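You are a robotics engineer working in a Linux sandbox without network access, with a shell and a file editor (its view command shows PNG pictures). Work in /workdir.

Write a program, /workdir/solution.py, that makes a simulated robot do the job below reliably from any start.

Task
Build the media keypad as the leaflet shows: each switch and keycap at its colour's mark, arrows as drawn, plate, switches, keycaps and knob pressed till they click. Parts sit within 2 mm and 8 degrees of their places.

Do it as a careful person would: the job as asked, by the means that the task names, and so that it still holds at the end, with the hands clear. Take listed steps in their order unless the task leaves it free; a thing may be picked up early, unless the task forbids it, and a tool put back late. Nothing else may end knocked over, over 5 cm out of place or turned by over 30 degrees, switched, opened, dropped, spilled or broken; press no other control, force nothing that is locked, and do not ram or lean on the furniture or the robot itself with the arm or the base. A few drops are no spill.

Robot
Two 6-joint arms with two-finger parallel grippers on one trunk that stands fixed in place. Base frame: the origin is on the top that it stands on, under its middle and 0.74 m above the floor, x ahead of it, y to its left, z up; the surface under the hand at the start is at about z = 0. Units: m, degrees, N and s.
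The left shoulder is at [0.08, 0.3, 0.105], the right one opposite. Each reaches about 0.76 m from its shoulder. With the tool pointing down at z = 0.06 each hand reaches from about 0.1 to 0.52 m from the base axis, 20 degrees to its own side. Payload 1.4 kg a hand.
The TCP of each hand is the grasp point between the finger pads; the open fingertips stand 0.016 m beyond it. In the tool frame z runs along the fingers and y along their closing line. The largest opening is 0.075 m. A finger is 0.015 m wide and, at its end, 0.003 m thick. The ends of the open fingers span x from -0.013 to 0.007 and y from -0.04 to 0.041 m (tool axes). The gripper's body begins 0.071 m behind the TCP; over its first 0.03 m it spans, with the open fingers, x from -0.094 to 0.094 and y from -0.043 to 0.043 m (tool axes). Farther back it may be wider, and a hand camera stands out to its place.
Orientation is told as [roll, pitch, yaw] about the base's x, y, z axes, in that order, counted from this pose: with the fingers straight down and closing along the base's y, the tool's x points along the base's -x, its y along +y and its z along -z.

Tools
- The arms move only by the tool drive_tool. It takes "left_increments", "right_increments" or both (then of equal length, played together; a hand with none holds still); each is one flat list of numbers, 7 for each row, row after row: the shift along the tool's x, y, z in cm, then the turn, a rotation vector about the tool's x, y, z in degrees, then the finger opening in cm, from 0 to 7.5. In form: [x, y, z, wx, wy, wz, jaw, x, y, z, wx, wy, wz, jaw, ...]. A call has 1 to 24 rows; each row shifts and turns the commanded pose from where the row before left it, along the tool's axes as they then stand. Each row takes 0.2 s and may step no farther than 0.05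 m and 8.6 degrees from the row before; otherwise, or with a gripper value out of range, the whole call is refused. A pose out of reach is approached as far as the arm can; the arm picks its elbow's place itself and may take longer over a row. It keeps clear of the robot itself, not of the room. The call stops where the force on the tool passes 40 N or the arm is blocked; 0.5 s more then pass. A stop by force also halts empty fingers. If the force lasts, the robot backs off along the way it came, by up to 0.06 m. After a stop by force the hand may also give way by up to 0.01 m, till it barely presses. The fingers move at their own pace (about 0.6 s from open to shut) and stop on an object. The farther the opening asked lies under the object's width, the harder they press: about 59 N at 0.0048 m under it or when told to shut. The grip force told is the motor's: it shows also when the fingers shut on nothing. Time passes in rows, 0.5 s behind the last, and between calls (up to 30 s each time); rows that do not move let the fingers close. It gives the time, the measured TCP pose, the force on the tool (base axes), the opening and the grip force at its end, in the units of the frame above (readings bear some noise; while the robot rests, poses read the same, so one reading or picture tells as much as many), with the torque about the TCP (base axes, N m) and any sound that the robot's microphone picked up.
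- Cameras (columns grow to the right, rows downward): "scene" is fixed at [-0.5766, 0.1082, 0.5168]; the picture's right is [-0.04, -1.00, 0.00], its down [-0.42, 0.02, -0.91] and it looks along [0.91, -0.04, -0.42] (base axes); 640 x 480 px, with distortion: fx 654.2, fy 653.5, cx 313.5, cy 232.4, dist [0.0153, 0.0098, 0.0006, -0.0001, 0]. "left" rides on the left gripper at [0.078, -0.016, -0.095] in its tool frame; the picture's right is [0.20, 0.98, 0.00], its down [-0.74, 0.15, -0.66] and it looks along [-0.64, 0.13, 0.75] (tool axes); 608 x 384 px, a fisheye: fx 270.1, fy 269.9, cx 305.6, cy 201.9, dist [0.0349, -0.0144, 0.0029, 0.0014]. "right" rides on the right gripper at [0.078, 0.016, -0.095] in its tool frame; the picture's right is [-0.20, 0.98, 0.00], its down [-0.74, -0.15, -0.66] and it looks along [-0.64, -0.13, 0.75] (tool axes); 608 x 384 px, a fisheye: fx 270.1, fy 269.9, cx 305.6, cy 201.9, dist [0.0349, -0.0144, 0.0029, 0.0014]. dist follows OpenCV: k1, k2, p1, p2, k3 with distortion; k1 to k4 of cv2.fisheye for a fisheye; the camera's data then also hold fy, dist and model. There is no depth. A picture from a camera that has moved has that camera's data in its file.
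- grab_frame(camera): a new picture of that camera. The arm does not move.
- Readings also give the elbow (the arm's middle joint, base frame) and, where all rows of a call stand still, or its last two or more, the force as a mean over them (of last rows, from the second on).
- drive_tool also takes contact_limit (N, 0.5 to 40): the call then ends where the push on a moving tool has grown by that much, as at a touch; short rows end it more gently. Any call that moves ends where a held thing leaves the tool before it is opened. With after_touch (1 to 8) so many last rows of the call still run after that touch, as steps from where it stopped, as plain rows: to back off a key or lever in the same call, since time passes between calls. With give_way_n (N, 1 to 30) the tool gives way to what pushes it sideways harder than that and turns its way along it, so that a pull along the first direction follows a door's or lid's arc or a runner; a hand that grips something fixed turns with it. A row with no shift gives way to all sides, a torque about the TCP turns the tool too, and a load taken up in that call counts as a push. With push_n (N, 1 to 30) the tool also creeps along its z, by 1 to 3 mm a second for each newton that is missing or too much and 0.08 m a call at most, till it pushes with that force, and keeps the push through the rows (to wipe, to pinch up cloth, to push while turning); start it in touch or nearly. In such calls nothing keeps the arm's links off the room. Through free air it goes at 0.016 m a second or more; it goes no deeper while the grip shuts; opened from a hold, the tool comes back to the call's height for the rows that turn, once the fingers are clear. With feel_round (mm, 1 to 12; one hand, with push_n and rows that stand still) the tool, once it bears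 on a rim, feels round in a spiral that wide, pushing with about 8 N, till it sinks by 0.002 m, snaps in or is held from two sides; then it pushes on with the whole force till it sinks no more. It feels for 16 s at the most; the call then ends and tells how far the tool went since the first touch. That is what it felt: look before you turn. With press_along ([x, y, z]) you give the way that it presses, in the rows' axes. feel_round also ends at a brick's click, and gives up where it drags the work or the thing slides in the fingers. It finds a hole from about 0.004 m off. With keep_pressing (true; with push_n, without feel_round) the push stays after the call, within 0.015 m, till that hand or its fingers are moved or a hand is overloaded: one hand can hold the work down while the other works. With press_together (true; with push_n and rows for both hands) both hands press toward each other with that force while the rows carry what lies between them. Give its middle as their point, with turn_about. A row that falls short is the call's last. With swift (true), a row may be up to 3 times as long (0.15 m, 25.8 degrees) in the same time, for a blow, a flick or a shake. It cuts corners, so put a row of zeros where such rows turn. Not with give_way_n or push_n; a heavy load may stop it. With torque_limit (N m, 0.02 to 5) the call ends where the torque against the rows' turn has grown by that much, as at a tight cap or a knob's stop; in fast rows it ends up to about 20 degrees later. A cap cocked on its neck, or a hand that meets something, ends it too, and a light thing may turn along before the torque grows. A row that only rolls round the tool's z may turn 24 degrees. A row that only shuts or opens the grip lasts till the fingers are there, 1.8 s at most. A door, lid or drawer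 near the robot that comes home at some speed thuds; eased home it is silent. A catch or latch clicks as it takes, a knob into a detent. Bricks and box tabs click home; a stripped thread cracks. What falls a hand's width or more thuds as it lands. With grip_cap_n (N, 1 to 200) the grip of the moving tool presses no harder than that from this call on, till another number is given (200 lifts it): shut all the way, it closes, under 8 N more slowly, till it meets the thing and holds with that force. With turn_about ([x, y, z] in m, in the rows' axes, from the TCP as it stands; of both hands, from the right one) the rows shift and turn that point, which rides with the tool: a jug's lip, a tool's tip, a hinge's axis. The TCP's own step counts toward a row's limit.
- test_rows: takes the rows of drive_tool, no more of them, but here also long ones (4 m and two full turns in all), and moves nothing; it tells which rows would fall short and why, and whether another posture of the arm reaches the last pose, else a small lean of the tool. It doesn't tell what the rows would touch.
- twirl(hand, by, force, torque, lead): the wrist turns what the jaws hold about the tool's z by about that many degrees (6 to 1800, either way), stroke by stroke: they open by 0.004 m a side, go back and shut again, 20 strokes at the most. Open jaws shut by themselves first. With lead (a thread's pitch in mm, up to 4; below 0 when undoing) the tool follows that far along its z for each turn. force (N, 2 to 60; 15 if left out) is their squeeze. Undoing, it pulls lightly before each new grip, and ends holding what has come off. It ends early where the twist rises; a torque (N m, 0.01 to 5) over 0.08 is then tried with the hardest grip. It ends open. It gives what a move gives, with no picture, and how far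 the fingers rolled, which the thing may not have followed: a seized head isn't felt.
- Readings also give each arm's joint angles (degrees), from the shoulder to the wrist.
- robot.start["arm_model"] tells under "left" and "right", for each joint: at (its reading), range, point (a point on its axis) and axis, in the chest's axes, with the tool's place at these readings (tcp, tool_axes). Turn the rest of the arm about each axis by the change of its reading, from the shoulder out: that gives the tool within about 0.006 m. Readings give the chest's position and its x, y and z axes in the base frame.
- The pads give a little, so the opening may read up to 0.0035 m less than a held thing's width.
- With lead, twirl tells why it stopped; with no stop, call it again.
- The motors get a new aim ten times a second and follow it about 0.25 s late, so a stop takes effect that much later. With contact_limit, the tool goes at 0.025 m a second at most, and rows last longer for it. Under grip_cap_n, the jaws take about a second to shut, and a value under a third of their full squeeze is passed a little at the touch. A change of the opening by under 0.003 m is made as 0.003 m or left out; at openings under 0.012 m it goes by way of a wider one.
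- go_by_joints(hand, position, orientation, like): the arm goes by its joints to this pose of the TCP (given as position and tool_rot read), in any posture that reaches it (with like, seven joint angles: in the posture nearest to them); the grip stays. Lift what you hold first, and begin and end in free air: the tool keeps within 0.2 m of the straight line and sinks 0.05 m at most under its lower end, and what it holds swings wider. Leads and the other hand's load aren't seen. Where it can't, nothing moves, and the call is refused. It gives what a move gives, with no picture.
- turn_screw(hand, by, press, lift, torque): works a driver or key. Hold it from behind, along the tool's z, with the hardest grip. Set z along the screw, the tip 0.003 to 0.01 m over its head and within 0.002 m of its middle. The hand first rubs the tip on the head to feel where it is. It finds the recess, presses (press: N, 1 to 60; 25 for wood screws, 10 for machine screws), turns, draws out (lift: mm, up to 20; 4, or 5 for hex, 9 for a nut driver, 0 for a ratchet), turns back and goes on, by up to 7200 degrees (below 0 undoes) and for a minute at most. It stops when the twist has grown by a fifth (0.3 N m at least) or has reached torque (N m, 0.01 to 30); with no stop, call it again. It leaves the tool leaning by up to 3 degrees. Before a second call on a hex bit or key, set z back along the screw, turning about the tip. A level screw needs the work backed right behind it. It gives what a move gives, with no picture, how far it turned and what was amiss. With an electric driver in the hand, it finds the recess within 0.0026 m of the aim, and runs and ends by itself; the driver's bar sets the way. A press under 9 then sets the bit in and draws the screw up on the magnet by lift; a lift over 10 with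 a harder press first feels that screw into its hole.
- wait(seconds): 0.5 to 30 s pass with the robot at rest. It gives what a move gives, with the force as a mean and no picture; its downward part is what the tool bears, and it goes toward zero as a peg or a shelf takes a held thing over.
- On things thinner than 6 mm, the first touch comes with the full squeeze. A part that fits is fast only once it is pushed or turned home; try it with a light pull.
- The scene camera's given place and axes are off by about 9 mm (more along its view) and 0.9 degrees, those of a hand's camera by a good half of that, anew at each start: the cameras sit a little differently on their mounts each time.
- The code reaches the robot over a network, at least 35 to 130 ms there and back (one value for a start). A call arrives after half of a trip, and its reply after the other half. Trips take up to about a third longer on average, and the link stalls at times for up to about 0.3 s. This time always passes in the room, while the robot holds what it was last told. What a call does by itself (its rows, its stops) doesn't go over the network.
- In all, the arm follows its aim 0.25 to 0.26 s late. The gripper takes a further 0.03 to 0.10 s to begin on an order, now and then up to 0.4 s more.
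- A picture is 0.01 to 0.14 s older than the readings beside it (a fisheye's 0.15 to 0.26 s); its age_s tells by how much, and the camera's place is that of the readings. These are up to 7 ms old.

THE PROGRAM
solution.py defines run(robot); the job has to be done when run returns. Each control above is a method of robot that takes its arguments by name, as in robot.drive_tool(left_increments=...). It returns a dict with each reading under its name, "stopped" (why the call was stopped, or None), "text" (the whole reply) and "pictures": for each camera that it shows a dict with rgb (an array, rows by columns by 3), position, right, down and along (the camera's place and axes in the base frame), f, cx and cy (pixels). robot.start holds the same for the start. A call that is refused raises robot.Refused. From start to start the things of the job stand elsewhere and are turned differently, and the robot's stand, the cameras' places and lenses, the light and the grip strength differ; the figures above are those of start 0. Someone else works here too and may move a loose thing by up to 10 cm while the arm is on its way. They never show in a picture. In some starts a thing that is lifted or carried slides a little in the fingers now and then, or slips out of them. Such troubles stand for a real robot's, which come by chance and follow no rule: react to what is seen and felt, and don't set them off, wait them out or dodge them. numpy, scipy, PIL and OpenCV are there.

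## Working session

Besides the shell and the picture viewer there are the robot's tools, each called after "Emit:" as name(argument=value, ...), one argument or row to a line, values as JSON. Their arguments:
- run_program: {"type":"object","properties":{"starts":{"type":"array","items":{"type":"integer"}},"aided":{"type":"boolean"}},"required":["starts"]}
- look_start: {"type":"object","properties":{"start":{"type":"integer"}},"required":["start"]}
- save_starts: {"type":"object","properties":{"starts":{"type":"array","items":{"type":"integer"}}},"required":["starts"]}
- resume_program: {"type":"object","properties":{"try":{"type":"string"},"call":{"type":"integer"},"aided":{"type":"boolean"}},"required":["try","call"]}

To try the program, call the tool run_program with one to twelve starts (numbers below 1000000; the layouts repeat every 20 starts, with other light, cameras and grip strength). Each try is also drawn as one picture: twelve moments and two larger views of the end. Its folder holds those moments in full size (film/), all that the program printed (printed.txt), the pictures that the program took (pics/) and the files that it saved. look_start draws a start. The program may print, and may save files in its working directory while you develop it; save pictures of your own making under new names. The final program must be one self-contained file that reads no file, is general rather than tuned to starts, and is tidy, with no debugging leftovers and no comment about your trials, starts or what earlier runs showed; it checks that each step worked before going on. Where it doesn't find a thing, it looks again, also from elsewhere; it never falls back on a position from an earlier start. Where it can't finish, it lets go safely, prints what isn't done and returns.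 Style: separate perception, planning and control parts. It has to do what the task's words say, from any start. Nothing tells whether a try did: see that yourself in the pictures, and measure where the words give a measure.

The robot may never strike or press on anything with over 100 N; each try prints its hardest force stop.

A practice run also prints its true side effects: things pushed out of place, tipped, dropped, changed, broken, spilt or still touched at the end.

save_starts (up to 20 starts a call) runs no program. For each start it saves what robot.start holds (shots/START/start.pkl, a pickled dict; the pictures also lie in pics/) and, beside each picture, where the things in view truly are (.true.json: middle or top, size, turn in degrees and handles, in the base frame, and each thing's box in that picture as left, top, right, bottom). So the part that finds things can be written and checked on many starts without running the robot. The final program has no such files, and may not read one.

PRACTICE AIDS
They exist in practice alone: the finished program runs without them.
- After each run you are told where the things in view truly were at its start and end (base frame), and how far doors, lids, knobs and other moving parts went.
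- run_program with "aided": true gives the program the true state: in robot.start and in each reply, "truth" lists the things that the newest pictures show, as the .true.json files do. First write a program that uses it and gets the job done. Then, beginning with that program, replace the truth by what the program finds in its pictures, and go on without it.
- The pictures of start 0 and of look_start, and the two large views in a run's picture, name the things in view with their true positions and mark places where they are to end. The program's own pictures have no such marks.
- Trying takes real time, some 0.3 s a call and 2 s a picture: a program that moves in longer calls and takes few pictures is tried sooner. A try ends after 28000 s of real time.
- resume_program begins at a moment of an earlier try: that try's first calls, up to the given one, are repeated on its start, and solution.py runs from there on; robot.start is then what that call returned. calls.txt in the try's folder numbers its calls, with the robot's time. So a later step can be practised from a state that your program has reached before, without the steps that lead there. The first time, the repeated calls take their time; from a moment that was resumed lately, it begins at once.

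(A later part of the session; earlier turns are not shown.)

```bash
cd /workdir; cat src/f_plan.py src/h_control.py
```

```text
# ======================================================================================
# Planning
# ======================================================================================

HOVER = 40.0
STOPOVER = 18.0     # the cost of setting a part down and taking it anew
TOO_COSTLY = 150.0
BERTH = 25.0        # the extra room round the pole where a place is free to choose


def rise(tools):
    """The way up for a tool that keeps its pads in their planes."""
    closing = tools[..., :3, 1]
    return unit(Z - closing * closing[..., 2:])


def raised(tools, height):
    tools = tools.copy()
    tools[..., :3, 3] += height * rise(tools)
    return tools


def widened(image, radius):
    size = 2 * round(radius / Ground.CELL) + 1
    return cv2.dilate(image, cv2.getStructuringElement(cv2.MORPH_ELLIPSE, (size, size)))


class Room:
    """What a plan has to keep clear of: the table, the known parts, clutter and the leaflet."""

    CLUTTER = 18

    def __init__(self, ground, leaflet, parts, berth):
        self.ground, self.leaflet, self.berth = ground, leaflet, berth
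        self.tops = np.zeros(ground.SHAPE, np.float32)
        solids = [apply(part.pose, solid.vertices) for part in parts for solid in part.solids]
        for points in sorted(solids, key=lambda points: points[:, 2].max()):
            cv2.fillConvexPoly(self.tops, cv2.convexHull(np.int32(ground.cells(points)[::-1]).T), points[:, 2].max())
        heights = np.maximum(self.tops, self.CLUTTER * np.float32(ground.labels == Ground.CLUTTER))
        self.near, self.wide = widened(heights, 4), widened(heights, 12)

    def crowding(self, tools, opening, load, moving):
        """Cost of each tool pose. A hand on its way needs more room than one that is placed, its body more than its tips."""
        probes = hand_probes(opening)
        points, body = apply(tools, np.vstack([probes, load])), np.flatnonzero(probes[:, 2] < -40)
        cells = self.ground.cells(points)

        def sunk(tops, among=slice(None)):
            return (tops[cells] - points[..., 2])[..., among].max(-1)

        intrusion = self.leaflet.intrusion(points).max(-1)
        cost = 0.5 * (intrusion + 25).clip(0) + 60 * ramp(intrusion, -3, 15) + 100 * ramp(sunk(self.tops), 0, 2)
        if moving:
            return cost + (sunk(self.wide) + 22).clip(0)
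        cost += 5 * ramp(sunk(self.near), 0, 4) + 1.5 * ramp(sunk(self.wide), 0, 8)
        return cost + 20 * ramp(sunk(self.near, body), 0, 4)

    def is_clear(self, places, part, margin):
        """Whether a part would have the table to itself at each of these places."""
        heights = self.wide if margin > 4 else self.near
        return heights[self.ground.cells(apply(places, part.contour()))].max(1, initial=0) == 0

    def cost(self, arm, joints, opening, moving=False, load=np.zeros((0, 3))):
        """Cost of each posture, from the joints' limits, the robot itself and the room."""
        margin = arm.chain.margin(joints)
        costs = np.where(margin > 1, (10 - margin).clip(0) ** 2 / 20, np.inf)
        able = margin > 1
        centres, radii = hand_balls(opening, arm.chain.sign)
        centres, radii = np.vstack([centres, load]), np.r_[radii, np.zeros(len(load))]
        clearance = arm.chain.clearance(joints[able], centres, radii, self.berth)
        crowding = self.crowding(arm.tools_at(joints[able]), opening, load, moving)
        stretched = (75 - joints[able, 2]).clip(0) / 14
        costs[able] += (20 - clearance).clip(0) ** 2 / 18 + crowding + (not moving) * stretched ** 2
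        return costs


@dataclass
class Leg:
    """One carry: the arm, the tool's pose on the part, and where the part goes."""

    arm: Hand
    grasp: np.ndarray
    width: float
    place: np.ndarray
    seat: np.ndarray    # the part's pose in the keypad; none where it is only set down on the way

    def has_slid(self, part):
        """Whether the held part sits so differently by now that the carry has to be planned anew."""
        return max(gap(inverse(self.grasp), part.frame)) > 5.5


class Planner:
    """Chooses routes, points of view and grasps, and shuns those that have failed."""

    def __init__(self, arms, sight):
        self.arms, self.sight = arms, sight
        self.failures = []
        self.random = np.random.default_rng(1)

    def room(self, without=None, berth=0):
        lying = [part for part in self.sight.known() if part is not without and not part.holder]
        return Room(self.sight.ground, self.sight.leaflet, lying, berth)

    def _load(self, arm):
        held = self.sight.held_by(arm)
        return apply(held.frame, held.contour()) if held else np.zeros((0, 3))

    def crowding(self, arm):
        """How much too near to things the hand is for setting out."""
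        return self.room().crowding(arm.pose, arm.opening, self._load(arm), True)

    def shun(self, arm, tool):
        self.failures.append((arm, tool))

    def forgive(self):
        self.failures = []

    def _shunning(self, arm, tools):
        counts = np.zeros(len(tools))
        for failed, tool in self.failures:
            alike = (tools[:, :3, :3] * tool[:3, :3]).sum((1, 2)) > 1 + 2 * np.cos(20 * DEG)
            counts += (failed is arm) * alike * (np.linalg.norm(tools[:, :3, 3] - tool[:3, 3], axis=1) < 25)
        return counts * (5 + 2 * counts)

    def _bent(self, room, arm, start, goal):
        """The straight way between two postures, bent as far as needed but never swung outward, with its worst cost."""
        load, usual, best = self._load(arm), np.array([10, 10, 12, 10, 10, 20]), np.zeros((2, 6))
        low, high = arm.chain.LOW + 1.5, arm.chain.HIGH - 1.5
        low[0] = min(start[0], goal[0]) - 2
        shares = (1 - np.cos(np.linspace(0, np.pi, 25)))[:, None] / 2
        straight = start + shares * (goal - start)
        bows = np.sin(np.pi * shares).clip(0) ** 0.7 * np.c_[np.ones(25), 1 - 2 * shares]
        ends = room.cost(arm, straight[[0, -1]], arm.opening, True, load).clip(0, 500)
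        excused = (ends * ramp(np.c_[shares, 1 - shares], 0.2, 0)).max(1)
        for scale in (1, 1, 0.5, 1.5, 0.7, 0.3) * 3:
            steps = scale * self.random.standard_normal((40, 2, 6)) * self.random.uniform(0, 1.4, (40, 2, 1))
            bends = np.vstack([[best, 0.7 * best], best + steps]).clip(-3, 3)
            paths = np.clip(straight + bows @ (bends * usual), low, high)
            costs = room.cost(arm, paths.reshape(-1, 6), arm.opening, True, load).reshape(len(paths), -1)
            excess = (costs - excused).clip(0, 500)
            choice = ((excess + excess ** 2 / 4).sum(1) + 4 * (bends ** 2).sum((1, 2))).argmin()
            best = bends[choice]
            if excess[choice].max() < 4:
                break
        return paths[choice, 2::2], excess[choice].max()

    def route(self, arm, goal, berth):
        """Joint angles on the way to a goal. Where the direct way is barred, the hand is drawn in on the way."""
        room, start, options = self.room(berth=berth), arm.joints, []
        first, last = (np.r_[joints[0], Chain.PARKED[1:5], joints[5]] for joints in (start, goal))
        for stations in ((start, goal), (start, first, goal), (start, last, goal), (start, first, last, goal)):
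            paths, costs = zip(*(self._bent(room, arm, *ends) for ends in zip(stations, stations[1:])))
            options.append((max(costs) + len(stations), np.vstack(paths)))
            if max(costs) < 6:
                break
        note('route', arm.side, goal, 'costs', np.array([option[0] for option in options]))
        return min(options, key=lambda option: option[0])[1]

    def outlook(self, arm, joints, wander):
        """A posture for a survey near the given one, drawn in as far as it takes to stay well off the leaflet."""
        shares = np.linspace(0, 1, 6)
        joints = joints + wander * self.random.uniform((0, -4, 0, -8, -10, -18), (10, 0, 4, 0, 10, 18))
        postures = joints + shares[:, None] * np.minimum(joints[1] + 20, 30) * np.array([0, -1, 0.9, 0.1, 0, 0])
        nearness = self.sight.leaflet.intrusion(apply(arm.tools_at(postures), hand_probes(75))).max(1) + 80
        return postures[(self.room().cost(arm, postures, 75, True) + 0.2 * nearness.clip(0) + 3 * shares).argmin()]

    def _viewing(self, room, arm, tools, points):
        """Cost of looking at some points from each tool pose."""
        costs = room.cost(arm, arm.joints_for(tools), arm.opening, True, self._load(arm))
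        return costs + 15 * (1 - self.sight.visible(arm, tools, points)) + (tilt(-tools) / 20) ** 2

    def best_view(self, arm, tools, part):
        """The tool pose among these that is easiest to reach and shows the most of a part."""
        return tools[self._viewing(self.room(), arm, np.array(tools), apply(part.pose, part.contour())).argmin()]

    def handiest(self, tools, active):
        """The arm and the tool pose among these that are best for pressing down with shut fingers."""
        room, tools = self.room(), np.array(tools)
        costs = np.array([room.cost(arm, arm.joints_for(tools), 0) + self._shunning(arm, tools)
                          + (tilt(-tools) / 10) ** 2 + 3 * (arm is not active) for arm in self.arms])
        arm, tool = np.unravel_index(costs.argmin(), costs.shape)
        return self.arms[arm], tools[tool]

    def lead(self, part, visited):
        """The most promising point at which to look for a part, given those looked at already, or None."""
        sight, tone = self.sight, part.design.tone
        tones, area = (COLOURS, 90) if tone == "white" else ([tone], 7000 if part.large else 300)
        blobs = [blob for blob in sight.sightings if blob.tone in tones
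                 and abs(np.log(blob.area / area)) < 1.9 and not sight.leaflet.hides(blob.eye, blob.ray)]
        points = np.array([blob.at(10) for blob in blobs]).reshape(-1, 3)
        near = 70 if part.large else 25
        backing = (np.linalg.norm(points[:, None] - points, axis=-1) < near).sum(1).clip(0, 4)
        shadows = 3 * (tone == "black" and not part.large)
        leads = [(blob.distance / 200 + abs(np.log(blob.area / area)) + shadows - count / 2, point)
                 for blob, point, count in zip(blobs, points, backing)]
        if part.last_seen is not None:
            around = ring(85, 10, *part.last_seen[:2], 5)
            leads += [(1.5, np.r_[part.last_seen[:2], 10]), *((4, point) for point in around[sight.outside(around) < 30])]
        visits = [sum(np.linalg.norm(point - before) < near for before in visited) for _, point in leads]
        leads = [(cost + sight.outside(point) / 100 + 3 * count, point)
                 for (cost, point), count in zip(leads, visits) if sight.leaflet.intrusion(point) < 0]
        cost, point = min(leads, key=lambda lead: lead[0], default=(np.inf, None))
        return point if cost < 6.5 else None

    def viewpoint(self, point, large, active):
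        """An arm and a tool pose from which a part at a point would show well, or None."""
        distance, radius = (235, 85) if large else (170, 25)
        around = np.vstack([point, *(ring(size, point[2], *point[:2], 8) for size in (radius / 2, radius))])
        axes = np.array([turn(Z, yaw) @ pose(rotation=POINTING_DOWN) @ turn(Y, pitch) @ turn(X, lean)
                         for yaw in range(0, 360, 30) for pitch in (-20, 0, 20, 40) for lean in (-25, 0, 25)])
        gazes = unit(np.array([(-0.34, 0, 0.94), (-0.5, 0, 0.87), (-0.35, 0.45, 0.82), (-0.35, -0.45, 0.82)]))
        slant = np.arccos(-gazes @ axes[:, 2, :3].T).ravel() / DEG
        room, options = self.room(), []
        for arm, other in zip(self.arms, self.arms[::-1]):
            tools = np.vstack([pose(point) @ axes @ pose(-arm.seat[:3, 3] - distance * gaze) for gaze in gazes])
            costs = self._viewing(room, arm, tools, around) + self._shunning(arm, tools) + ((slant - 20) / 15) ** 2
            costs += 2 * (arm is not active) + 25 * bool(self.sight.held_by(other))
            options.append((costs.min(), arm, tools[costs.argmin()]))
        cost, arm, tool = min(options, key=lambda option: option[0])
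        note('viewpoint', point, arm.side, cost)
        return (arm, tool) if cost < TOO_COSTLY / 3 else None

    def _holding(self, room, places, grasps, widths, spare, upright):
        """Cost of holding a part at each place, for each arm and each grasp. Narrow grasps are the safer ones."""
        tools = np.array(places)[:, None] @ grasps
        lean = tilt(-tools)
        able = lean < 55
        costs = np.full((len(places), len(self.arms), len(grasps)), np.inf)
        for index, arm in enumerate(self.arms):
            there, above = (room.cost(arm, arm.joints_for(raised(tools[able], height)), min(widths) + spare)
                            for height in (0, HOVER))
            costs[:, index][able] = (np.maximum(there, above) + self._shunning(arm, tools[able])
                                     + upright * (lean[able] / 15) ** 2)
        return (costs + widths - min(widths)).reshape(len(places), -1)

    def _stopovers(self, room, part, rests):
        """Poses on bare table at which a part may be set down."""
        spots = self.sight.bare_spots(room, 24, 60 if part.large else 25)
        places = np.array([shift(*spot) @ turn(Z, yaw) @ rest
                           for spot in spots for yaw in range(0, 360, 30) for rest in rests]).reshape(-1, 4, 4)
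        return places[room.is_clear(places, part, 12)]

    def riddance(self, part):
        """The carry that sets a held part down as it is, or None."""
        room, arm, grasp = self.room(berth=BERTH), part.holder, inverse(part.frame)
        lying = pose(rotation=part.pose[:3, :3])
        places = self._stopovers(room, part, [shift(z=-apply(lying, part.points)[:, 2].min()) @ lying])
        costs = room.cost(arm, arm.joints_for(places @ grasp), arm.opening + 10) + self._shunning(arm, places @ grasp)
        costs += np.linalg.norm(places[:, :3, 3] - part.pose[:3, 3], axis=1) / 100
        return Leg(arm, grasp, arm.opening + 2, places[costs.argmin()], None) if (costs < TOO_COSTLY).any() else None

    def leg(self, part, keypad):
        """The first carry of the cheapest way to bring a part to its seat, or None."""
        design, room = part.design, self.room(without=part)
        grasps, widths = map(list, zip(*design.grasps()))
        if part.holder:
            grasps, widths = grasps + [inverse(part.frame)], widths + [max(widths[0], part.holder.opening + 1)]
        grasps = np.array(grasps)
        if part.holder:
            start = np.full((len(self.arms), len(grasps)), np.inf)
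            start[self.arms.index(part.holder), -1] = 0
        else:
            start = self._holding(room, [part.pose], grasps, widths, 14, 0.5)
        seats = [self.sight.seat(part) @ turn(Z, yaw) for yaw in design.turns]
        places = [keypad.pose @ seat for seat in seats]
        by_corners = np.tile(np.array(widths) > widths[0] + 3, len(self.arms))
        upright = 1.3 if part.large else 6
        to_go = seated = self._holding(room, places, grasps, widths, 8, upright) + TOO_COSTLY * by_corners
        there, resting = seated[:0], design.resting()
        for rests, worth in ((resting[:1], STOPOVER), ([] if part.large else resting[1:], 2.5 * STOPOVER)):
            stops = self._stopovers(room, part, rests) if rests and (start.ravel() + to_go).min() > worth else []
            if len(stops):
                places, seats = places + list(stops), seats + [None] * len(stops)
                there = np.vstack([there, self._holding(self.room(part, BERTH), stops, grasps, widths, 14, 0.5)])
                for _ in range(2):
                    to_go = np.vstack([seated, there + STOPOVER + (there + to_go.min(0)).min(1, keepdims=True)])
        totals = start.ravel() + to_go
        place, choice = np.unravel_index(totals.argmin(), totals.shape)
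        arm, grasp = divmod(choice, len(grasps))
        note('leg', part.name, self.arms[arm].side, 'cost', totals.min(), start.ravel()[choice], 'tilt', tilt(-grasps[grasp]), 'to', places[place][:3, 3], 'SEAT' if seats[place] is not None else 'STOPOVER')
        if totals.min() < TOO_COSTLY:
            return Leg(self.arms[arm], grasps[grasp], widths[grasp], places[place], seats[place])
        return None


# ======================================================================================
# Control
# ======================================================================================


class Arm(Hand):
    """Moves one arm. Goals are true poses; the aim is what the joints were last told."""

    STIFFNESS = np.array([80, 80, 80, 10, 10, 10]) * 1000 * DEG ** 2
    STICTION = np.array([0.1, 0.15, 0.2, 0.03, 0.06, 0.05])
    PULSE_GAIN = np.array([0.5, 0.6, 0.6, 0.45, 0.45, 0.45])
    FINE = (1, 3, 4, 5)     # the shoulder and the wrist, which suffice for the last millimetres

    def __init__(self, robot, belief, side):
        super().__init__(belief, side, robot.start)
        self.robot = robot
        self._aim_at(self.joints)
        self.jaws = 75.0
        self.reply = robot.start
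        self.clicks = 0     # how many it has heard, less the pops of parts that came loose again
        self.adrift = True

    @property
    def force(self):
        return np.array(self.reply[self.side + "_contact_force"])

    @property
    def lag(self):
        """By how much friction holds each joint back; the shoulder's grows with its load."""
        reach = np.hypot(*(self.chain.tool(self.joints)[:2, 3] - self.chain.foot[:2]))
        return np.array([0.17, max(0.25, 0.0015 * reach), 0.42, 0.28, 0.24, 0.3])

    def _call(self, control, **arguments):
        """Tells whether the robot did all that it was asked to."""
        try:
            self._take(control(**arguments))
            if not self.reply["stopped"] and "out of reach" not in self.reply["text"]:
                return True
        except self.robot.Refused:
            pass
        self._aim_at(self.joints)
        self.adrift = True
        return False

    def _take(self, reply):
        self.reply = reply
        self.read(reply)
        note_reply(self, reply)
        heard = " ".join(line for line in reply["text"].lower().splitlines() if line.startswith("heard"))
        self.clicks += heard.count("snap") + heard.count("click") - heard.count("pop")

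    def _row(self, tool):
        """The next row toward a pose. The robot takes rows to two decimals, so the rest is carried on."""
        step = inverse(self.command) @ tool
        row = np.r_[step[:3, 3] / 10, spin_vector(step[:3, :3]) / DEG, self.jaws / 10].round(2)
        self.command = self.command @ pose(row[:3] * 10, spin(row[3:6] * DEG))
        return row

    def _aim_at(self, joints):
        self.aim, self.command = joints, self.chain.tool(joints)

    def drive(self, aims, step=40.0):
        """Leads the aim through sets of joint angles, with a row or more for each. Tells whether all rows ran."""
        rows = []
        for aim in np.clip(aims, self.chain.LOW, self.chain.HIGH):
            way = self.chain.tool(np.linspace(self.aim, aim, 21))
            distance, angle = np.max([gap(*pair) for pair in zip(way, way[1:])], axis=0) * 20
            count = int(max(distance / step, angle / 7.5)) + 1
            rows += [self._row(tool) for tool in self.chain.tool(np.linspace(self.aim, aim, count + 1)[1:])]
            self.aim = aim
        for first in range(0, len(rows), 24):
            increments = {self.side + "_increments": np.ravel(rows[first:first + 24]).tolist()}
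            if not self._call(self.robot.drive_tool, **increments):
                return False
        return True

    def run(self, path):
        """Leads the joints through a path of readings, each aim ahead by what friction holds back."""
        lead, lag, here, aims = self.aim - self.joints, self.lag, self.joints, []
        for joints in path:
            way = joints - here
            lead = lead + np.clip(np.abs(way) / 0.3, 0, 1) * (lag * np.sign(way) - lead)
            aims.append(joints + lead)
            here = joints
        return self.drive(aims)

    def line(self, goal):
        """Moves straight to a true pose."""
        start = self.pose
        twist, (distance, angle) = twist_between(start, goal), gap(start, goal)
        shares = np.linspace(0, 1, int(max(distance / 8, angle / 2.5)) + 2)[1:]
        return self.run([self.joints_near(moved(start, twist * share), np.zeros(3)) for share in shares])

    def trim(self, goal, point, tolerances):
        """Brings a point of the tool to its place at a goal by short pulses, which move a stuck joint by little.

        It ends where the joints that hold still give way, since the hand then bears on something.
        """
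        resting, elbow = (self.aim + self.joints) / 2, self.joints[2]
        for _ in range(8):
            miss = self.joints_near(goal, point, self.FINE) - self.joints
            off = np.abs(miss) > tolerances
            if not off.any() or elbow - self.joints[2] > 0.8:
                break
            pulse = np.sign(miss) * (self.lag + self.STICTION) + miss.clip(-0.6, 0.6) * (1 / self.PULSE_GAIN - 1)
            resting = np.where(off, self.joints + miss, resting)
            if not self.drive([resting + off * pulse, resting, resting]):
                return False
        return True

    def sink(self, goal, point):
        """Lowers a point of the tool to its height at a goal by the shoulder alone, so that the wrist stays as it is."""
        way = self.joints_near(goal, point, self.FINE)[1] - self.joints[1]
        aims = np.tile(self.aim, (2, 1))
        aims[:, 1] = self.joints[1] + self.lag[1] + np.array([-0.1, way])
        return self.drive(aims, step=2.5)

    def push(self, point, force):
        """Presses with a point of the tool. Each joint is aimed ahead by what its share of the force bends it.

        Tells whether it could, since no aim may lie within the robot itself.
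        """
        bend = self.chain.slopes(self.joints, point)[:3].T @ force / self.STIFFNESS
        aims = np.tile(self.joints + bend + self.lag * np.tanh(bend), (2, 1))
        return self.chain.clearance(aims, *hand_balls(self.opening, self.chain.sign)).min() > 4 and self.drive(aims, step=12)

    def relax(self):
        if self.adrift:
            self.align_aim(self.joints)
        self.drive([self.joints], step=20)

    def align_aim(self, joints):
        """Tells the motors a pose outright, so that the aim is known again."""
        tool = self.chain.tool(np.clip(joints, self.chain.LOW, self.chain.HIGH))
        angles = Rotation.from_matrix(tool[:3, :3] @ POINTING_DOWN).as_euler("xyz", degrees=True).round()
        position = tool[:3, 3].round()
        aim = self.chain.joints(tool_pose(position, angles))
        goal = {"position": (position / 1000).tolist(), "orientation": angles.tolist(),
                "like": self.reply[self.side + "_joint angles"]}
        if self.chain.margin(aim) > 0 and self._call(self.robot.go_by_joints, hand=self.side, **goal):
            self._aim_at(aim)
            self.adrift = False

    def set_jaws(self, opening):
        self.jaws = float(np.clip(opening, 0, 75))
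        self.drive([self.aim])

    def picture(self):
        self.drive([self.aim])
        reply = self.robot.grab_frame(camera=self.side)
        note_picture(self, reply)
        self.view = View(reply["pictures"][self.side])
        return self.view
```

```bash
cd /workdir; cat src/i_job.py
```

```text
# ======================================================================================
# The job
# ======================================================================================

SURVEY = (np.array([(70, 0, 95, 84, 90, -40), (40, 0, 95, 84, 90, 100), Chain.PARKED]),
          np.array([(20, 20, 75, 76, 90, 0), (0, 0, 95, 84, 90, -75)], float))
BESIDE = [list(itertools.product((-60, 0, 60), (side * 50, side * 75))) for side in (-1, 1)]
SEARCH = np.vstack([np.zeros((2, 2)), ring(1, 0, sides=4)[:, :2], ring(1.8, 0, sides=6)[:, :2]])


class Hitch(Exception):
    """A step did not work, so the job looks again and tries another way."""


class Impasse(Exception):
    """A part cannot be mounted."""


class Job:
    def __init__(self, robot):
        belief = Belief()
        self.arms = [Arm(robot, belief, side) for side in ("left", "right")]
        self.parts = [Part(belief, design) for design in designs()]
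        self.keypad = self.parts[0]
        self.sight = Sight(belief, self.arms, self.parts, robot.start["pictures"]["scene"])
        self.planner = Planner(self.arms, self.sight)
        self.active = self.arms[0]
        self.excused = 0    # the missing clicks that pressing again has not brought back
        self.flaws = []

    # ---- moving

    def check(self, arm, arrived):
        """Makes sure that a move was made and that what was held still is."""
        held = self.sight.held_by(arm)
        if not arrived:
            arm.set_jaws(arm.jaws)
        if held and arm.opening < 2:
            self.sight.lose(held)
            arm.line(raised(arm.pose, HOVER))
            self.look(arm, [held])
            raise Hitch(f"the {held.name} slipped out of the fingers")
        if not arrived:
            raise Hitch(f"the {arm.side} arm was stopped on its way")

    def line(self, arm, goal):
        self.check(arm, arm.line(goal))

    def go(self, arm, joints, jaws=None):
        """Takes an arm to a posture. Where the robot bars the way, its pole is given a wider berth."""
        crowding = self.planner.crowding(arm)
        if crowding > 4:
            arm.line(raised(arm.pose, min(crowding + 12, HOVER)))
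        if arm.adrift:
            arm.align_aim(arm.joints)
        if jaws is not None and abs(jaws - arm.jaws) > 2:
            arm.set_jaws(jaws)
        for berth in (0, 30, 55):
            arrived = arm.run(self.planner.route(arm, joints, berth))
            if arrived or arm.reply["stopped"]:
                break
            arm.align_aim(arm.joints)
        self.check(arm, arrived)

    @staticmethod
    def draw_in(arm):
        """Takes a hand straight back from where it starts, which may be close by the leaflet or behind it."""
        for share in (0.05, 0.1):
            arm.align_aim(arm.joints + share * (Chain.PARKED - arm.joints))
        arm.run(np.linspace(arm.joints, Chain.PARKED, 10)[1:])

    def park(self, arm):
        if np.abs(arm.joints - Chain.PARKED).max() > 5:
            self.go(arm, Chain.PARKED)

    def travel(self, arm, joints, jaws=None):
        """Takes one arm to a posture, with the other out of its way, and readies it for fine moves."""
        if np.isnan(joints).any():
            raise Hitch("the place is out of reach")
        self.park(self.arms[1 - self.arms.index(arm)])
        self.active = arm
        self.go(arm, joints, jaws)
        arm.align_aim(arm.joints)

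    # ---- looking

    def look(self, arm, wanted=()):
        view = arm.picture()
        self.sight.survey(arm, view, wanted)
        return view

    def look_round(self, wander=False):
        """Surveys the table with each empty hand: at first from close to the robot, to learn where the leaflet stands."""
        for postures in SURVEY:
            for arm, joints in itertools.product([arm for arm in self.arms if not self.sight.held_by(arm)], postures):
                with contextlib.suppress(Hitch):
                    self.travel(arm, self.planner.outlook(arm, joints, wander), 75)
                    self.sight.overlook(arm, arm.picture())
            self.sight.leaflet.locate()

    def find(self, part):
        """Follows up sightings till a part is recognised; where they run out, the hands look round again."""
        visited, rounds = [], 0
        while part.frame is None:
            point = self.planner.lead(part, visited)
            if point is None or len(visited) > 8:
                if rounds == 4:
                    raise Impasse(f"the {part.name} is not to be found")
                visited, rounds = [], rounds + 1
                part.lenience = 0.15 * rounds
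                self.look_round(wander=True)
                continue
            visited.append(point)
            arm, tool = self.planner.viewpoint(point, part.large, self.active) or (None, None)
            if arm:
                self.planner.shun(arm, tool)
                with contextlib.suppress(Hitch):
                    self.travel(arm, arm.joints_for(tool))
                    self.look(arm)

    def expect(self, arm, part):
        """Looks at a part that the hand has come to, and makes sure that it is still where it was."""
        before = part.pose
        view = self.look(arm, [part])
        if part.frame is not None and not part.large:
            self.sight.confirm(arm, view, part)
        if part.frame is None or max(gap(before, part.pose)) > 15:
            raise Hitch(f"the {part.name} does not lie as it did")

    # ---- taking and setting down

    def pick(self, leg, part):
        arm = leg.arm

        def over(height):
            return raised(part.pose @ leg.grasp, height)

        def approach(height):
            self.line(arm, over(height))
            before = part.pose
            if self.sight.follow(arm, arm.picture(), part) is False and height > 2:
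                part.forget()
            if part.frame is None or gap(before, part.pose)[1] > 15:
                raise Hitch(f"the {part.name} does not lie as it did")

        self.travel(arm, arm.joints_for(over(HOVER)), leg.width + 14)
        self.expect(arm, part)
        approach(20 if part.large else apply(part.pose, part.points)[:, 2].max() - apply(over(0), TIP)[2] + 6)
        approach(1.5)
        self.check(arm, arm.trim(over(0), TIP, np.array([np.inf, 0.12, np.inf, 0.2, 0.3, 0.6])))
        if gap(over(0), arm.pose)[0] > 3:
            raise Hitch(f"the hand does not get down to the {part.name}")
        arm.set_jaws(0)
        note('GRIP', part.name, arm.opening, twist_between(over(0), arm.pose)[:3])
        if not -4.5 < arm.opening - leg.width < 1.5:
            arm.set_jaws(leg.width + 14)
            arm.line(raised(arm.pose, HOVER))
            part.forget()
            raise Hitch(f"the fingers did not close on the {part.name} as they should")
        part.grip(arm, leg.grasp)
        self.line(arm, raised(arm.pose, HOVER))
        self.look(arm)
        note_held(leg, part)

    def let_go(self, arm, part, width):
        arm.relax()
        arm.set_jaws(width + 8)
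        part.pass_to(None, spread((0.7, 0.7, 1.5), 1.5))
        arm.line(raised(arm.pose, HOVER))

    def set_down(self, leg, part):
        """Sets the held part on the table, to take it anew from another side or with the other hand."""
        arm = leg.arm

        def over(height):
            return shift(z=height) @ leg.place @ inverse(part.frame)

        self.travel(arm, arm.joints_for(over(HOVER)))
        self.look(arm)
        if not self.planner.room().is_clear(leg.place[None], part, 4)[0]:
            raise Hitch("something lies where the part was to be set down")
        if not leg.has_slid(part):
            self.line(arm, over(5))
            self.check(arm, arm.sink(over(-4), part.frame[:3, 3]))
            self.let_go(arm, part, leg.width)
            part.loosen((2, 2, 1), (2, 2, 5))
            self.look(arm, [part])

    # ---- mounting

    def sight_in(self, arm, part):
        """Measures the held part and the keypad from close by."""
        view = arm.picture()
        self.sight.follow(arm, view, part)
        if self.sight.follow(arm, view, self.keypad) is False and not part.large:
            raise Hitch("the keypad does not lie as it did")

    def insert(self, leg, part):
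        """Lowers the held part into its seat, searching round the aim where it is caught on the rim."""
        arm, design, keypad = leg.arm, part.design, self.keypad

        def over(height, offset=(0, 0)):
            if leg.has_slid(part):
                raise Hitch(f"the {part.name} has turned in the fingers")
            return keypad.pose @ leg.seat @ shift(*offset, height) @ inverse(part.frame)

        def sitting():
            return inverse(keypad.pose @ leg.seat) @ part.pose

        def has_sunk(highest):
            depth = max(design.sunk, highest - 1.3 - design.rim / 3)
            return sitting()[2, 3] < depth and np.hypot(*sitting()[:2, 3]) < 3 and tilt(sitting()) < 8

        def approach(height, offset=(0, 0)):
            for _ in range(3):
                self.line(arm, over(height, offset))
                self.sight_in(arm, part)
                if max(gap(shift(*offset, height), sitting())) < 2.2 + height / 15:
                    break

        for offsets in BESIDE if part.large else [[(0, 0)]]:
            tool = self.planner.best_view(arm, [over(HOVER, offset) for offset in offsets], keypad)
            self.travel(arm, arm.joints_for(tool))
            self.expect(arm, keypad)
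        approach(design.rim + 16)
        clicks, highest = arm.clicks, 0
        for count, offset in enumerate(SEARCH * (1.3 if part.large else 0.7)):
            approach(design.rim + 4, offset)
            tolerances = np.array([np.inf, np.inf, np.inf, 0.06, 0.08, 0.15 if part.large else 0.5])
            self.check(arm, arm.trim(over(design.rim, offset), part.frame[:3, 3], tolerances))
            if np.hypot(*sitting()[:2, 3] - offset) > 2.5:
                raise Hitch(f"the {arm.side} hand does not follow its aim")
            self.check(arm, arm.sink(over(-2), part.frame[:3, 3]))
            entered = sitting()[2, 3] < (design.rim + design.sunk) / 2 + 0.3
            note_try(self, leg, part, offset, entered)
            if entered or design.rim < 3 or count % 4 == 3:
                self.press(arm, part.frame[:3, 3], design.force)
                part.loosen((0.3, 0.05, 0.5), (0.2, 1, 0.2))
            keypad.loosen((0.3, 0.3, 0), (0, 0, 0.15))
            highest = max(highest, sitting()[2, 3])
            if arm.clicks <= clicks and has_sunk(highest):
                self.sight_in(arm, part)
            if arm.clicks > clicks or has_sunk(highest):
                self.let_go(arm, part, leg.width)
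                return self.inspect(arm, part, arm.clicks > clicks)
        if design.reversible and part.tumbled:
            part.reverse()
        raise Hitch(f"the {part.name} does not go in")

    def press(self, arm, point, limit):
        """Pushes down with a point of the tool, harder and harder till something clicks."""
        clicks = arm.clicks
        for force in np.arange(6, max(limit, 6) + 1, 3.7):
            pushed = arm.push(point, -force * Z)
            note('  press', force, arm.force, arm.clicks - clicks)
            if not pushed or arm.clicks > clicks or np.linalg.norm(arm.force) > 34:
                break
        arm.relax()
        if arm.clicks <= clicks:
            self.check(arm, True)

    def point_at(self, spot):
        """Brings the shut fingertips of the handier arm over a spot, and tells which arm that is."""
        poses = [shift(*spot + 30 * Z) @ turn(Z, yaw) @ pose(rotation=POINTING_DOWN) @ turn(Y, pitch) @ shift(*-TIP)
                 for yaw in range(0, 360, 30) for pitch in (-30, -15, 0, 15)]
        arm, tool = self.planner.handiest(poses, self.active)
        self.planner.shun(arm, tool)
        self.travel(arm, arm.joints_for(tool), 0)
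        return arm

    def poke(self, arm, part, point, force):
        """Presses on the point of a part that the shut fingertips stand over."""
        axes = pose(rotation=arm.pose[:3, :3])

        def over(height):
            return shift(*apply(part.pose, point) + height * Z) @ axes @ shift(*-TIP)

        self.line(arm, over(5))
        self.sight.follow(arm, arm.picture(), self.keypad)
        self.check(arm, arm.trim(over(2), TIP, np.array([np.inf, np.inf, np.inf, 0.15, 0.15, np.inf])))
        self.check(arm, arm.sink(over(-3), TIP))
        self.press(arm, TIP, force)
        arm.line(raised(arm.pose, HOVER))

    def tamp(self, part):
        """Presses a part home that stands in its seat but has not clicked."""
        arm = self.point_at(apply(part.pose, part.design.crown))
        self.look(arm, [part])
        if part.frame is None or not self.sight.is_seated(part, 2.5):
            raise Hitch(f"the {part.name} does not stand in its seat")
        clicks = arm.clicks
        part.tampings += 1
        self.poke(arm, part, part.design.crown, part.design.force + 4)
        part.loosen(0.7, 1.5)
        self.inspect(arm, part, arm.clicks > clicks)

    def missing_clicks(self):
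        return sum(part.design.force > 0 for part in self.sight.mounted) - sum(arm.clicks for arm in self.arms)

    def secure(self):
        """Where a mounted part has popped loose, presses on the top of each stack in turn till it has clicked back."""
        mounted = self.sight.mounted
        tops = list({part.design.seat[0]: part for part in mounted if part.design.force}.values())
        for top in 2 * (tops[:0:-1] or tops):
            if self.missing_clicks() > self.excused:
                print(f"A part has come loose, so the {top.name} is pressed again.")
                with contextlib.suppress(Hitch):
                    self.find(self.keypad)
                    crown = apply(mounted[top], top.design.crown)
                    arm = self.point_at(apply(self.keypad.pose, crown))
                    self.expect(arm, self.keypad)
                    self.poke(arm, self.keypad, crown, max(part.design.force for part in mounted))
        self.excused = max(self.missing_clicks(), 0)

    def inspect(self, arm, part, clicked):
        """Looks how a part sits in its seat, and counts it as mounted once it has clicked.

        So is one that sits truly and yields no more to the fingertips, as its click may have gone unheard.
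        """
        self.keypad.loosen((0.5, 0.5, 0), (0, 0, 0.3))
        view = arm.picture()
        seen = self.sight.follow(arm, view, part)
        self.sight.follow(arm, view, self.keypad)
        note_seated(part, (seen, clicked), twist_between(np.eye(4), self.sight.sitting(part)[1]))
        if clicked or (seen and part.tampings >= 2 and self.sight.is_seated(part, 1.2)):
            if part.has_arrow and gap(np.eye(4), self.sight.sitting(part)[1])[1] > 45:
                self.flaws.append(f"the arrow of the {part.name} points the wrong way")
            self.sight.mount(part)
        elif seen is False:
            part.forget()

    def advance(self, part):
        """Takes the next step toward mounting a part."""
        self.find(self.keypad)
        self.find(part)
        if self.sight.is_seated(part, 3 if part.large else 2.2) and part.tampings < 2:
            return self.tamp(part) if part.design.force else self.sight.mount(part)
        leg = self.planner.leg(part, self.keypad) or (part.holder and self.planner.riddance(part))
        if not leg:
            self.planner.forgive()
            if not part.holder:
                part.forget()
            raise Hitch(f"there is no way to bring the {part.name} to its place")
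        tool = (leg.place if part.holder else part.pose) @ leg.grasp
        try:
            (self.pick if not part.holder else self.set_down if leg.seat is None else self.insert)(leg, part)
        except Hitch:
            self.planner.shun(leg.arm, tool)
            if leg.arm.adrift and not part.holder and part.frame is not None:
                part.forget()
            raise

    def mount(self, part):
        self.planner.forgive()
        for _ in range(30):
            try:
                self.advance(part)
            except Hitch as hitch:
                print(f"Trying again: {hitch}.")
                note('HITCH', hitch)
            if not part.holder:
                self.secure()
            if part in self.sight.mounted:
                return
        raise Impasse(f"the {part.name} could not be mounted")

    def build(self):
        for arm in self.arms:
            self.sight.overlook(arm, arm.view)
            self.draw_in(arm)
        self.sight.leaflet.locate()
        self.look_round()
        for part in self.parts[1:]:
            self.mount(part)

    def withdraw(self):
        """Sets down what a hand still holds and takes both hands clear."""
        self.planner.forgive()
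        for arm, _ in itertools.product(self.arms, range(6)):
            with contextlib.suppress(Hitch):
                held = self.sight.held_by(arm)
                leg = held and self.planner.riddance(held)
                if leg:
                    self.planner.shun(arm, leg.place @ leg.grasp)
                    self.set_down(leg, held)
                if not self.sight.held_by(arm):
                    self.park(arm)

    def report(self):
        undone = self.flaws + [f"the {part.name} is not mounted" for part in self.parts[1:] if part not in self.sight.mounted]
        if self.missing_clicks() > 0:
            undone.append("not every mounted part was heard to click")
        print(f"Not finished: {'; '.join(undone)}." if undone else "The keypad is built.")


def run(robot):
    job = JOB[0] = Job(robot)
    try:
        job.build()
    except (Impasse, ValueError) as trouble:
        job.flaws.append(str(trouble))
    finally:
        job.withdraw()
        job.report()
```

```bash
cd /workdir; cat src/d_belief.py; cat dev/hooks.py dev/build.py dev/final.py dev/test_pop.py
```

```text
# ======================================================================================
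# Perception: what is believed about the arms and the parts
# ======================================================================================


def tool_pose(position, angles):
    return pose(position, Rotation.from_euler("xyz", angles, degrees=True).as_matrix() @ POINTING_DOWN)


def read_pose(reply, side):
    return tool_pose(np.array(reply[side + "_position"]) * 1000, reply[side + "_tool_rot"])


def read_joints(reply, side, chain):
    """The joint readings, sharpened by the pose reading since both are rounded."""
    joints = np.delete(reply[side + "_joint angles"], 2)
    slopes, trust = chain.slopes(joints), np.linalg.inv(spread(0.06, 0.04))
    miss = twist_between(chain.tool(joints), read_pose(reply, side))
    return joints + np.linalg.solve(slopes.T @ trust @ slopes + np.eye(6) / 0.03 ** 2, slopes.T @ trust @ miss)


class Belief:
    """One Kalman filter over the arms' errors and the parts' poses. Each member owns a block of it."""

    def __init__(self):
        self.members = []
        self.covariance = np.zeros((0, 0))

    def join(self, member, covariance):
        size = len(self.covariance)
        member.block = np.arange(size, size + len(covariance))
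        self.members.append(member)
        self.covariance = np.pad(self.covariance, (0, len(covariance)))
        self.loosen(member.block, covariance)

    def blank(self):
        return np.zeros((6, len(self.covariance)))

    def loosen(self, block, covariance):
        self.covariance[np.ix_(block, block)] += covariance

    def replace(self, block, jacobian, covariance):
        """Makes a block a linear function of the whole state, plus noise."""
        change = np.eye(len(self.covariance))
        change[block] = jacobian
        self.covariance = change @ self.covariance @ change.T
        self.loosen(block, covariance)

    def doubt(self, jacobian):
        return jacobian @ self.covariance @ jacobian.T

    def learn(self, jacobian, information, gradient):
        """Takes in a measurement of jacobian @ state, given as information and information @ miss."""
        gain = self.covariance @ jacobian.T @ np.linalg.inv(np.eye(len(jacobian)) + information @ self.doubt(jacobian))
        change = gain @ gradient
        self.covariance = self.covariance - gain @ information @ jacobian @ self.covariance
        self.covariance = (self.covariance + self.covariance.T) / 2
        for member in self.members:
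            member.correct(change[member.block])


class Hand:
    """Where a hand and its camera truly are, given what the motors read.

    Its state is an offset and a gain for each joint, the play of the swivel, the twist of the
    arm's foot, a wobble for what these leave unexplained near the present posture, and the
    camera's seat on the tool.
    """

    USUAL = np.array([0, 40, 90, 55, 90, 0.0])
    WOBBLE = spread(0.5, 0.15)
    PLAY = 0.15

    def __init__(self, belief, side, start):
        self.belief, self.side, self.chain = belief, side, Chain(side)
        self.joints = read_joints(start, side, self.chain)
        self.opening = start[side + "_grip_width"] * 1000
        self.fingers = fingers_shape(self.opening)
        picture = start["pictures"][side]
        self.view = View(picture)
        self.seat = inverse(read_pose(start, side)) @ camera_pose(picture)
        self.errors = np.r_[0, 0.6, np.zeros(10), self.PLAY, np.zeros(4), -0.6 * DEG, 0]
        self.wobble = np.zeros(6)
        self.slack = 0.0
        joint_doubt = np.diag(np.r_[1, 0.5, 0.5, 2.5, 2, 2.5, np.full(6, 0.004), 0.02] ** 2)
        belief.join(self, block_diag(joint_doubt, spread(40, 0.6), self.WOBBLE, spread(5, 0.35)))
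        self.wobble_block, self.seat_block = self.block[19:25], self.block[25:]
        self._anchor()

    def _anchor(self):
        """However the joints err, the fingertips start out within some millimetres of where they are read."""
        information = np.eye(3) / 3 ** 2
        miss = twist_between(self.pose, self.chain.tool(self.joints))[:3]
        self.belief.learn(self.jacobian()[:3], information, information @ miss)

    def correct(self, change):
        self.errors += change[:19]
        self.wobble += change[19:25]
        self.seat = moved(self.seat, change[25:])

    def read(self, reply):
        before, self.joints = self.joints, read_joints(reply, self.side, self.chain)
        opening = reply[self.side + "_grip_width"] * 1000
        if abs(opening - self.opening) > 0.15:
            self.opening, self.fingers = opening, fingers_shape(opening)
        distance, angle = gap(self.chain.tool(before), self.chain.tool(self.joints))
        if distance > 0.25 or angle > 0.15:
            self.slack = np.clip(self.slack - (self.joints[0] - before[0]) / self.PLAY, -1, 1)
            keep = np.exp(-0.03 - distance / 200 - angle / 60)
            self.wobble *= keep
            fade = self.belief.blank()
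            fade[:, self.wobble_block] = keep * np.eye(6)
            self.belief.replace(self.wobble_block, fade, (1 - keep ** 2) * self.WOBBLE)

    def _foot_error(self, errors):
        return moved(pose(self.chain.foot), errors[13:]) @ pose(-self.chain.foot)

    def _true_joints(self, joints, errors):
        return joints + errors[:6] + errors[6:12] * (joints - self.USUAL)

    def _true_pose(self, joints, errors):
        joints = self._true_joints(joints, errors)
        joints[0] += errors[12] * self.slack
        return moved(self._foot_error(errors) @ self.chain.tool(joints), self.wobble)

    @property
    def pose(self):
        return self._true_pose(self.joints, self.errors)

    @property
    def camera(self):
        return self.pose @ self.seat

    def tools_at(self, joints):
        """Where the tool would truly be at these readings."""
        return self._foot_error(self.errors) @ self.chain.tool(self._true_joints(joints, self.errors))

    def joints_for(self, tools):
        """What the joints should read for the tool to be truly at a pose."""
        joints = self.chain.joints(inverse(self._foot_error(self.errors)) @ tools)
        return self.USUAL + (joints - self.errors[:6] - self.USUAL) / (1 + self.errors[6:12])

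    def joints_near(self, tool, point, free=(0, 1, 2, 3, 4, 5)):
        """The same for a pose close by. With four free joints, only a point's place and the yaw are met."""
        joints, free = self.joints.copy(), list(free)
        rows = [0, 1, 2, 5] if len(free) == 4 else slice(None)
        for _ in range(3):
            miss = twist_between(self._true_pose(joints, self.errors) @ pose(point), tool @ pose(point))
            joints[free] += np.linalg.solve(self.chain.slopes(joints, point)[rows][:, free], miss[rows])
        return joints

    def jacobian(self):
        """The tool's twist per change of the state."""
        here, jacobian = self.pose, self.belief.blank()
        for index, nudge in zip(self.block, 1e-4 * np.eye(19)):
            jacobian[:, index] = twist_between(here, self._true_pose(self.joints, self.errors + nudge)) / 1e-4
        jacobian[:, self.wobble_block] = np.eye(6)
        return jacobian

    def doubt(self):
        """By how many degrees the tool may be turned from where it is believed to point."""
        return np.sqrt(np.diag(self.belief.doubt(self.jacobian()))[3:].mean()) / DEG

    def riding(self, frame, block):
        """Pose and Jacobian in the room of a frame that rides on the tool."""
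        tool = self.pose
        jacobian = carried_twist(tool[:3, :3] @ frame[:3, 3]) @ self.jacobian()
        jacobian[:, block] = twist_axes(tool[:3, :3])
        return tool @ frame, jacobian


def relative(base, other):
    """Pose and Jacobian of one frame in another, from those of both in the room."""
    (base_pose, base_jacobian), (other_pose, other_jacobian) = base, other
    difference = other_jacobian - carried_twist(other_pose[:3, 3] - base_pose[:3, 3]) @ base_jacobian
    return inverse(base_pose) @ other_pose, twist_axes(base_pose[:3, :3].T) @ difference


class Part:
    """A part of the keypad. Its frame is told in the room, or in the tool of the hand that holds it."""

    def __init__(self, belief, design):
        self.belief, self.design, self.name = belief, design, design.name
        self.frame = self.holder = self.pinch = self.last_seen = None
        self.solids = design.solids
        self.points = np.vstack([solid.vertices for solid in self.solids])
        self.radius = np.linalg.norm(self.points, axis=1).max()
        self.large = self.radius > 50
        self.has_arrow = not self.large and len(design.turns) == 1
        self.votes = np.zeros(4)    # for the quarter turns at which its arrow may point
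        self.lenience = 0.0         # how much worse than usual a picture may match it and still be taken for it
        self.tampings = 0
        self.tumbled = False        # whether it has had to be found anew after it was held
        belief.join(self, np.zeros((6, 6)))

    def correct(self, change):
        if self.frame is not None:
            self.frame = moved(self.frame, change)

    @property
    def pose(self):
        return self.holder.pose @ self.frame if self.holder else self.frame

    def contour(self):
        """A coarse grid of points over the box around it."""
        spans = zip(self.points.min(0), self.points.max(0))
        return np.array(list(itertools.product(*(np.linspace(low, high, int((high - low) / 25) + 2) for low, high in spans))))

    def located(self):
        if self.holder:
            return self.holder.riding(self.frame, self.block)
        jacobian = self.belief.blank()
        jacobian[:, self.block] = np.eye(6)
        return self.frame, jacobian

    def alternatives(self):
        """How it may have moved since it was last seen, the usual first: each a rarity, a frame and a covariance."""
        if not self.holder:
            yield 0, self.frame, np.zeros((6, 6))
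            yield 0.13, self.frame, spread((3, 3, 1), (0.5, 0.5, 2) if self.large else (4, 4, 8))
            if self.large:
                yield 0.22, self.frame, spread((14, 14, 3), (1, 1, 5))
            return
        swings = () if self.design.matt else ((0.2, -15), (0.2, 15), (0.22, -30), (0.22, 30))
        for rarity, angle in ((0, 0), (0.13, 0), *swings):
            frame = shift(*TIP) @ turn(Y, angle) @ shift(*-TIP) @ self.frame
            slide = spread((1.8, 0.3, 1.8), (1.5, 6, 1.5)) if rarity else spread((0.15, 0.03, 0.15), (0.1, 0.5, 0.1))
            pivot = carried_twist(frame[:3, 3] - TIP)
            yield rarity, frame, pivot @ slide @ pivot.T

    def strays(self, frame):
        """Whether a frame in the tool would have the part too far from where it was pinched to be still held."""
        return np.linalg.norm(apply(frame, self.pinch) - TIP) > 5 + self.radius / 8

    def put(self, frame, covariance):
        self.frame, self.holder, self.votes, self.tumbled = frame, None, np.zeros(4), self.pinch is not None
        self.belief.replace(self.block, self.belief.blank(), covariance)

    def _retell(self, change):
        self.frame = self.frame @ change
        if self.holder:
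            self.pinch = apply(inverse(change), self.pinch)

    def vote(self, scores):
        """Turns the frame to where most pictures so far have shown the arrow."""
        self.votes += scores
        best = self.votes.argmax()
        self.votes = np.roll(self.votes, -best)
        self._retell(turn(Z, 90 * best))

    def reverse(self):
        """Takes what was believed to be its top for its bottom."""
        self._retell(shift(z=self.points[:, 2].max()) @ turn(X, 180))

    def pass_to(self, hand, covariance):
        """Tells the part in another hand's frame, or in the room's."""
        place = self.located()
        self.frame, jacobian = relative((hand.pose, hand.jacobian()), place) if hand else place
        self.holder = hand
        self.belief.replace(self.block, jacobian, covariance)

    def grip(self, hand, grasp):
        """Passes the part to a hand whose pads have centred it and squared it up."""
        self.pass_to(hand, spread((0.4, 2, 0.4), (2, 2, 4)))
        self.pinch, self.tampings = apply(grasp, TIP), 0
        miss = twist_between(self.frame, inverse(grasp))
        miss[1] = -apply(self.frame, self.pinch)[1]
        jacobian = self.belief.blank()
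        jacobian[:, self.block] = np.eye(6)
        jacobian[1, self.block] = carried_twist(self.frame[:3, :3] @ self.pinch)[1]
        information = np.diag([0, 1 / 0.3, 0, 1 / (1.5 * DEG), 0, 1 / DEG]) ** 2
        self.belief.learn(jacobian, information, information @ miss)

    def loosen(self, shifts, turns):
        self.belief.loosen(self.block, spread(shifts, turns))

    def forget(self):
        self.last_seen, self.frame, self.holder = self.pose[:3, 3], None, None

    def take_on(self, part, frame):
        """Makes a mounted part a piece of this one. A large part covers what lies below, except the pins."""
        if part.large:
            self.solids = [solid.placed(np.eye(4), solid.step if solid.tone == "brass" else None) for solid in self.solids]
        self.solids = self.solids + [solid.placed(frame, solid.step) for solid in part.solids]


import pickle as _pk, time as _time
np.set_printoptions(suppress=True,linewidth=200,precision=2)
TRUTH={}
class Recorder:
    def __init__(s,robot):
        s.robot=robot; s.start=robot.start; s.Refused=robot.Refused; s.log=[('start',{},s.strip(robot.start))]; s.now=0
        s.offline=getattr(robot,'offline',False) is True
        s.out=None if s.offline else open('notes.txt','w')
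        TRUTH.update({t['name']:t for t in robot.start.get('truth') or []})
    def strip(s,d):
        d=dict(d)
        if d.get('pictures'): d['pictures']={c:{**p,'rgb':cv2.imencode('.png',p['rgb'])[1]} for c,p in d['pictures'].items()}
        return d
    def __getattr__(s,name):
        def call(**kw):
            try: d=getattr(s.robot,name)(**kw)
            except s.Refused as e:
                s.log.append((name,kw,{'refused':str(e)})); note('REFUSED',name,str(e)[:200]); raise
            s.log.append((name,kw,d if s.offline else s.strip(d))); s.now=d.get('time',s.now); return d
        return call
    def save(s):
        if not s.offline: _pk.dump(s.log,open('rec.pkl','wb')); s.out.close()
REC=[None]; QUIET=[0]
def note(*a):
    r=REC[0]
    if r and len(r.log)<=QUIET[0]: return
    print('[%d %.0f]'%(len(r.log)-1,r.now) if r else '',*[round(float(x),2) if isinstance(x,(float,np.floating)) else x for x in a],file=r.out if r else None,flush=True)
SEEN=set()
def note_reply(arm,d):
    extra=[l for l in d['text'].split('\n') if l.strip() and not l.startswith(('time','left_','right_','chest','left joints','right joints','truth','No picture'))]
    extra=[l for l in extra if not('so far' in l and (l in SEEN or SEEN.add(l)))]
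    if extra or d['stopped']: note('TEXT',d['stopped'],' | '.join(extra)[:400])
def note_picture(arm,d):
    TRUTH.update({t['name']:t for t in d.get('truth') or []})
def run(robot):
    import traceback
    REC[0]=r=Recorder(robot); t0=_time.process_time()
    try: main(r)
    except Exception:
        if r.offline: raise
        print(traceback.format_exc()[-1500:])
    finally: r.save(); print('cpu',round(_time.process_time()-t0),'calls',len(r.log))
FITS=[]
def note_fit(hand,view,part,fit,m,rarity=0):
    r=REC[0]
    if r and r.offline: FITS.append((len(r.log)-1,part.name,view,fit,m))
    note('   fit',part.name,'len %.0f sup %.2f like %.2f m %.1f'%(fit.length,fit.support,getattr(fit,"likeness",0),m),"r%.2f"%rarity if rarity else "")
JOB=[None]; GUESSES=[]
def tr(n):
    t=TRUTH.get(n); return t and '%s yaw %d tilt %d'%(np.round(np.array(t['centre'])*1000),t['yaw'],t.get('tilt',0))
def yaw_of(f): return np.degrees(np.arctan2(f[1,0],f[0,0]))
def note_found(part): note('FOUND',part.name,part.pose[:3,3].round(1),'yaw %.0f tilt %.0f'%(yaw_of(part.pose),tilt(part.pose)),'| true',tr(part.name))
def note_guesses(look,blob,results):
    r=REC[0]
    if r and r.offline: GUESSES.append((len(r.log)-1,look,blob,results))
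    note('   guess',blob and '%s %s a%.0f d%.0f'%(blob.tone,blob.at(8)[:2].round(),blob.area,blob.distance),*['%s %.2f s%.2f y%.0f t%.0f;'%(p.name.split()[-1],f,ft.support,yaw_of(look.camera@ft.pose),tilt(look.camera@ft.pose)) for f,p,ft in results[:4]])
def tw(t): return np.r_[t[:3],t[3:]/DEG].round(1)
def note_held(leg,part): note('HELD',part.name,leg.arm.opening,tw(twist_between(inverse(leg.grasp),part.frame)))
def note_try(job,leg,part,offset,entered): note('TRY',part.name,offset.round(1),entered,tw(twist_between(leg.seat,inverse(job.keypad.pose)@part.pose)),'F',leg.arm.force)
def note_seated(part,seen,miss): note('SEATED',part.name,seen,tw(miss),tr(part.name))
ARROWS=[]
def note_arrow(part,distance,facing,scores):
    ARROWS.append((part.name,distance,facing,scores)); note('   arrow',part.name,'d%.0f f%.2f'%(distance,facing),np.round(scores,2))
def note_leaflet(l,best): note('LEAFLET',l.frame is not None and (l.frame[:2,3].round(),round(yaw_of(l.frame)),'centre',apply(l.frame,(96,0,0))[:2].round()),best,'| true',tr('leaflet'))
import sys
from load import *
s=source().replace('def run(robot)','def main(robot)')+open('/workdir/dev/hooks.py').read()
for f in sys.argv[1:]: s+=open(f).read()
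open('/workdir/solution.py','w').write(s)
"""writes the tidy solution.py (no hooks, no notes)"""
import re,sys
from load import *
lines=[l for l in source().split('\n') if not re.match(r'\s*note(_\w+)?\(.*\)$',l)]
s='\n'.join(lines).replace('JOB[0] = ','').rstrip('\n')+'\n'
assert not re.search(r'\bnote(_\w+)?\(|JOB',s)
compile(s,'solution.py','exec')
open(sys.argv[1] if len(sys.argv)>1 else '/workdir/solution.py','w').write(s)

_press=Job.press; _inspect=Job.inspect; _secure=Job.secure
def variant(job): return int(round(abs(job.arms[0].robot.start['left_position'][0])*1e4))%3
def press(self,arm,point,limit):
    held=self.sight.held_by(arm)
    if held and held.name=='switch plate': limit=6; note('VARIANT',variant(self))
    return _press(self,arm,point,limit)
def inspect(self,arm,part,clicked): return _inspect(self,arm,part,clicked or part.name=='switch plate')
def secure(self):
    if len(self.sight.mounted)>=(2,4,13)[variant(self)]: _secure(self)
Job.press,Job.inspect,Job.secure=press,inspect,secure
```

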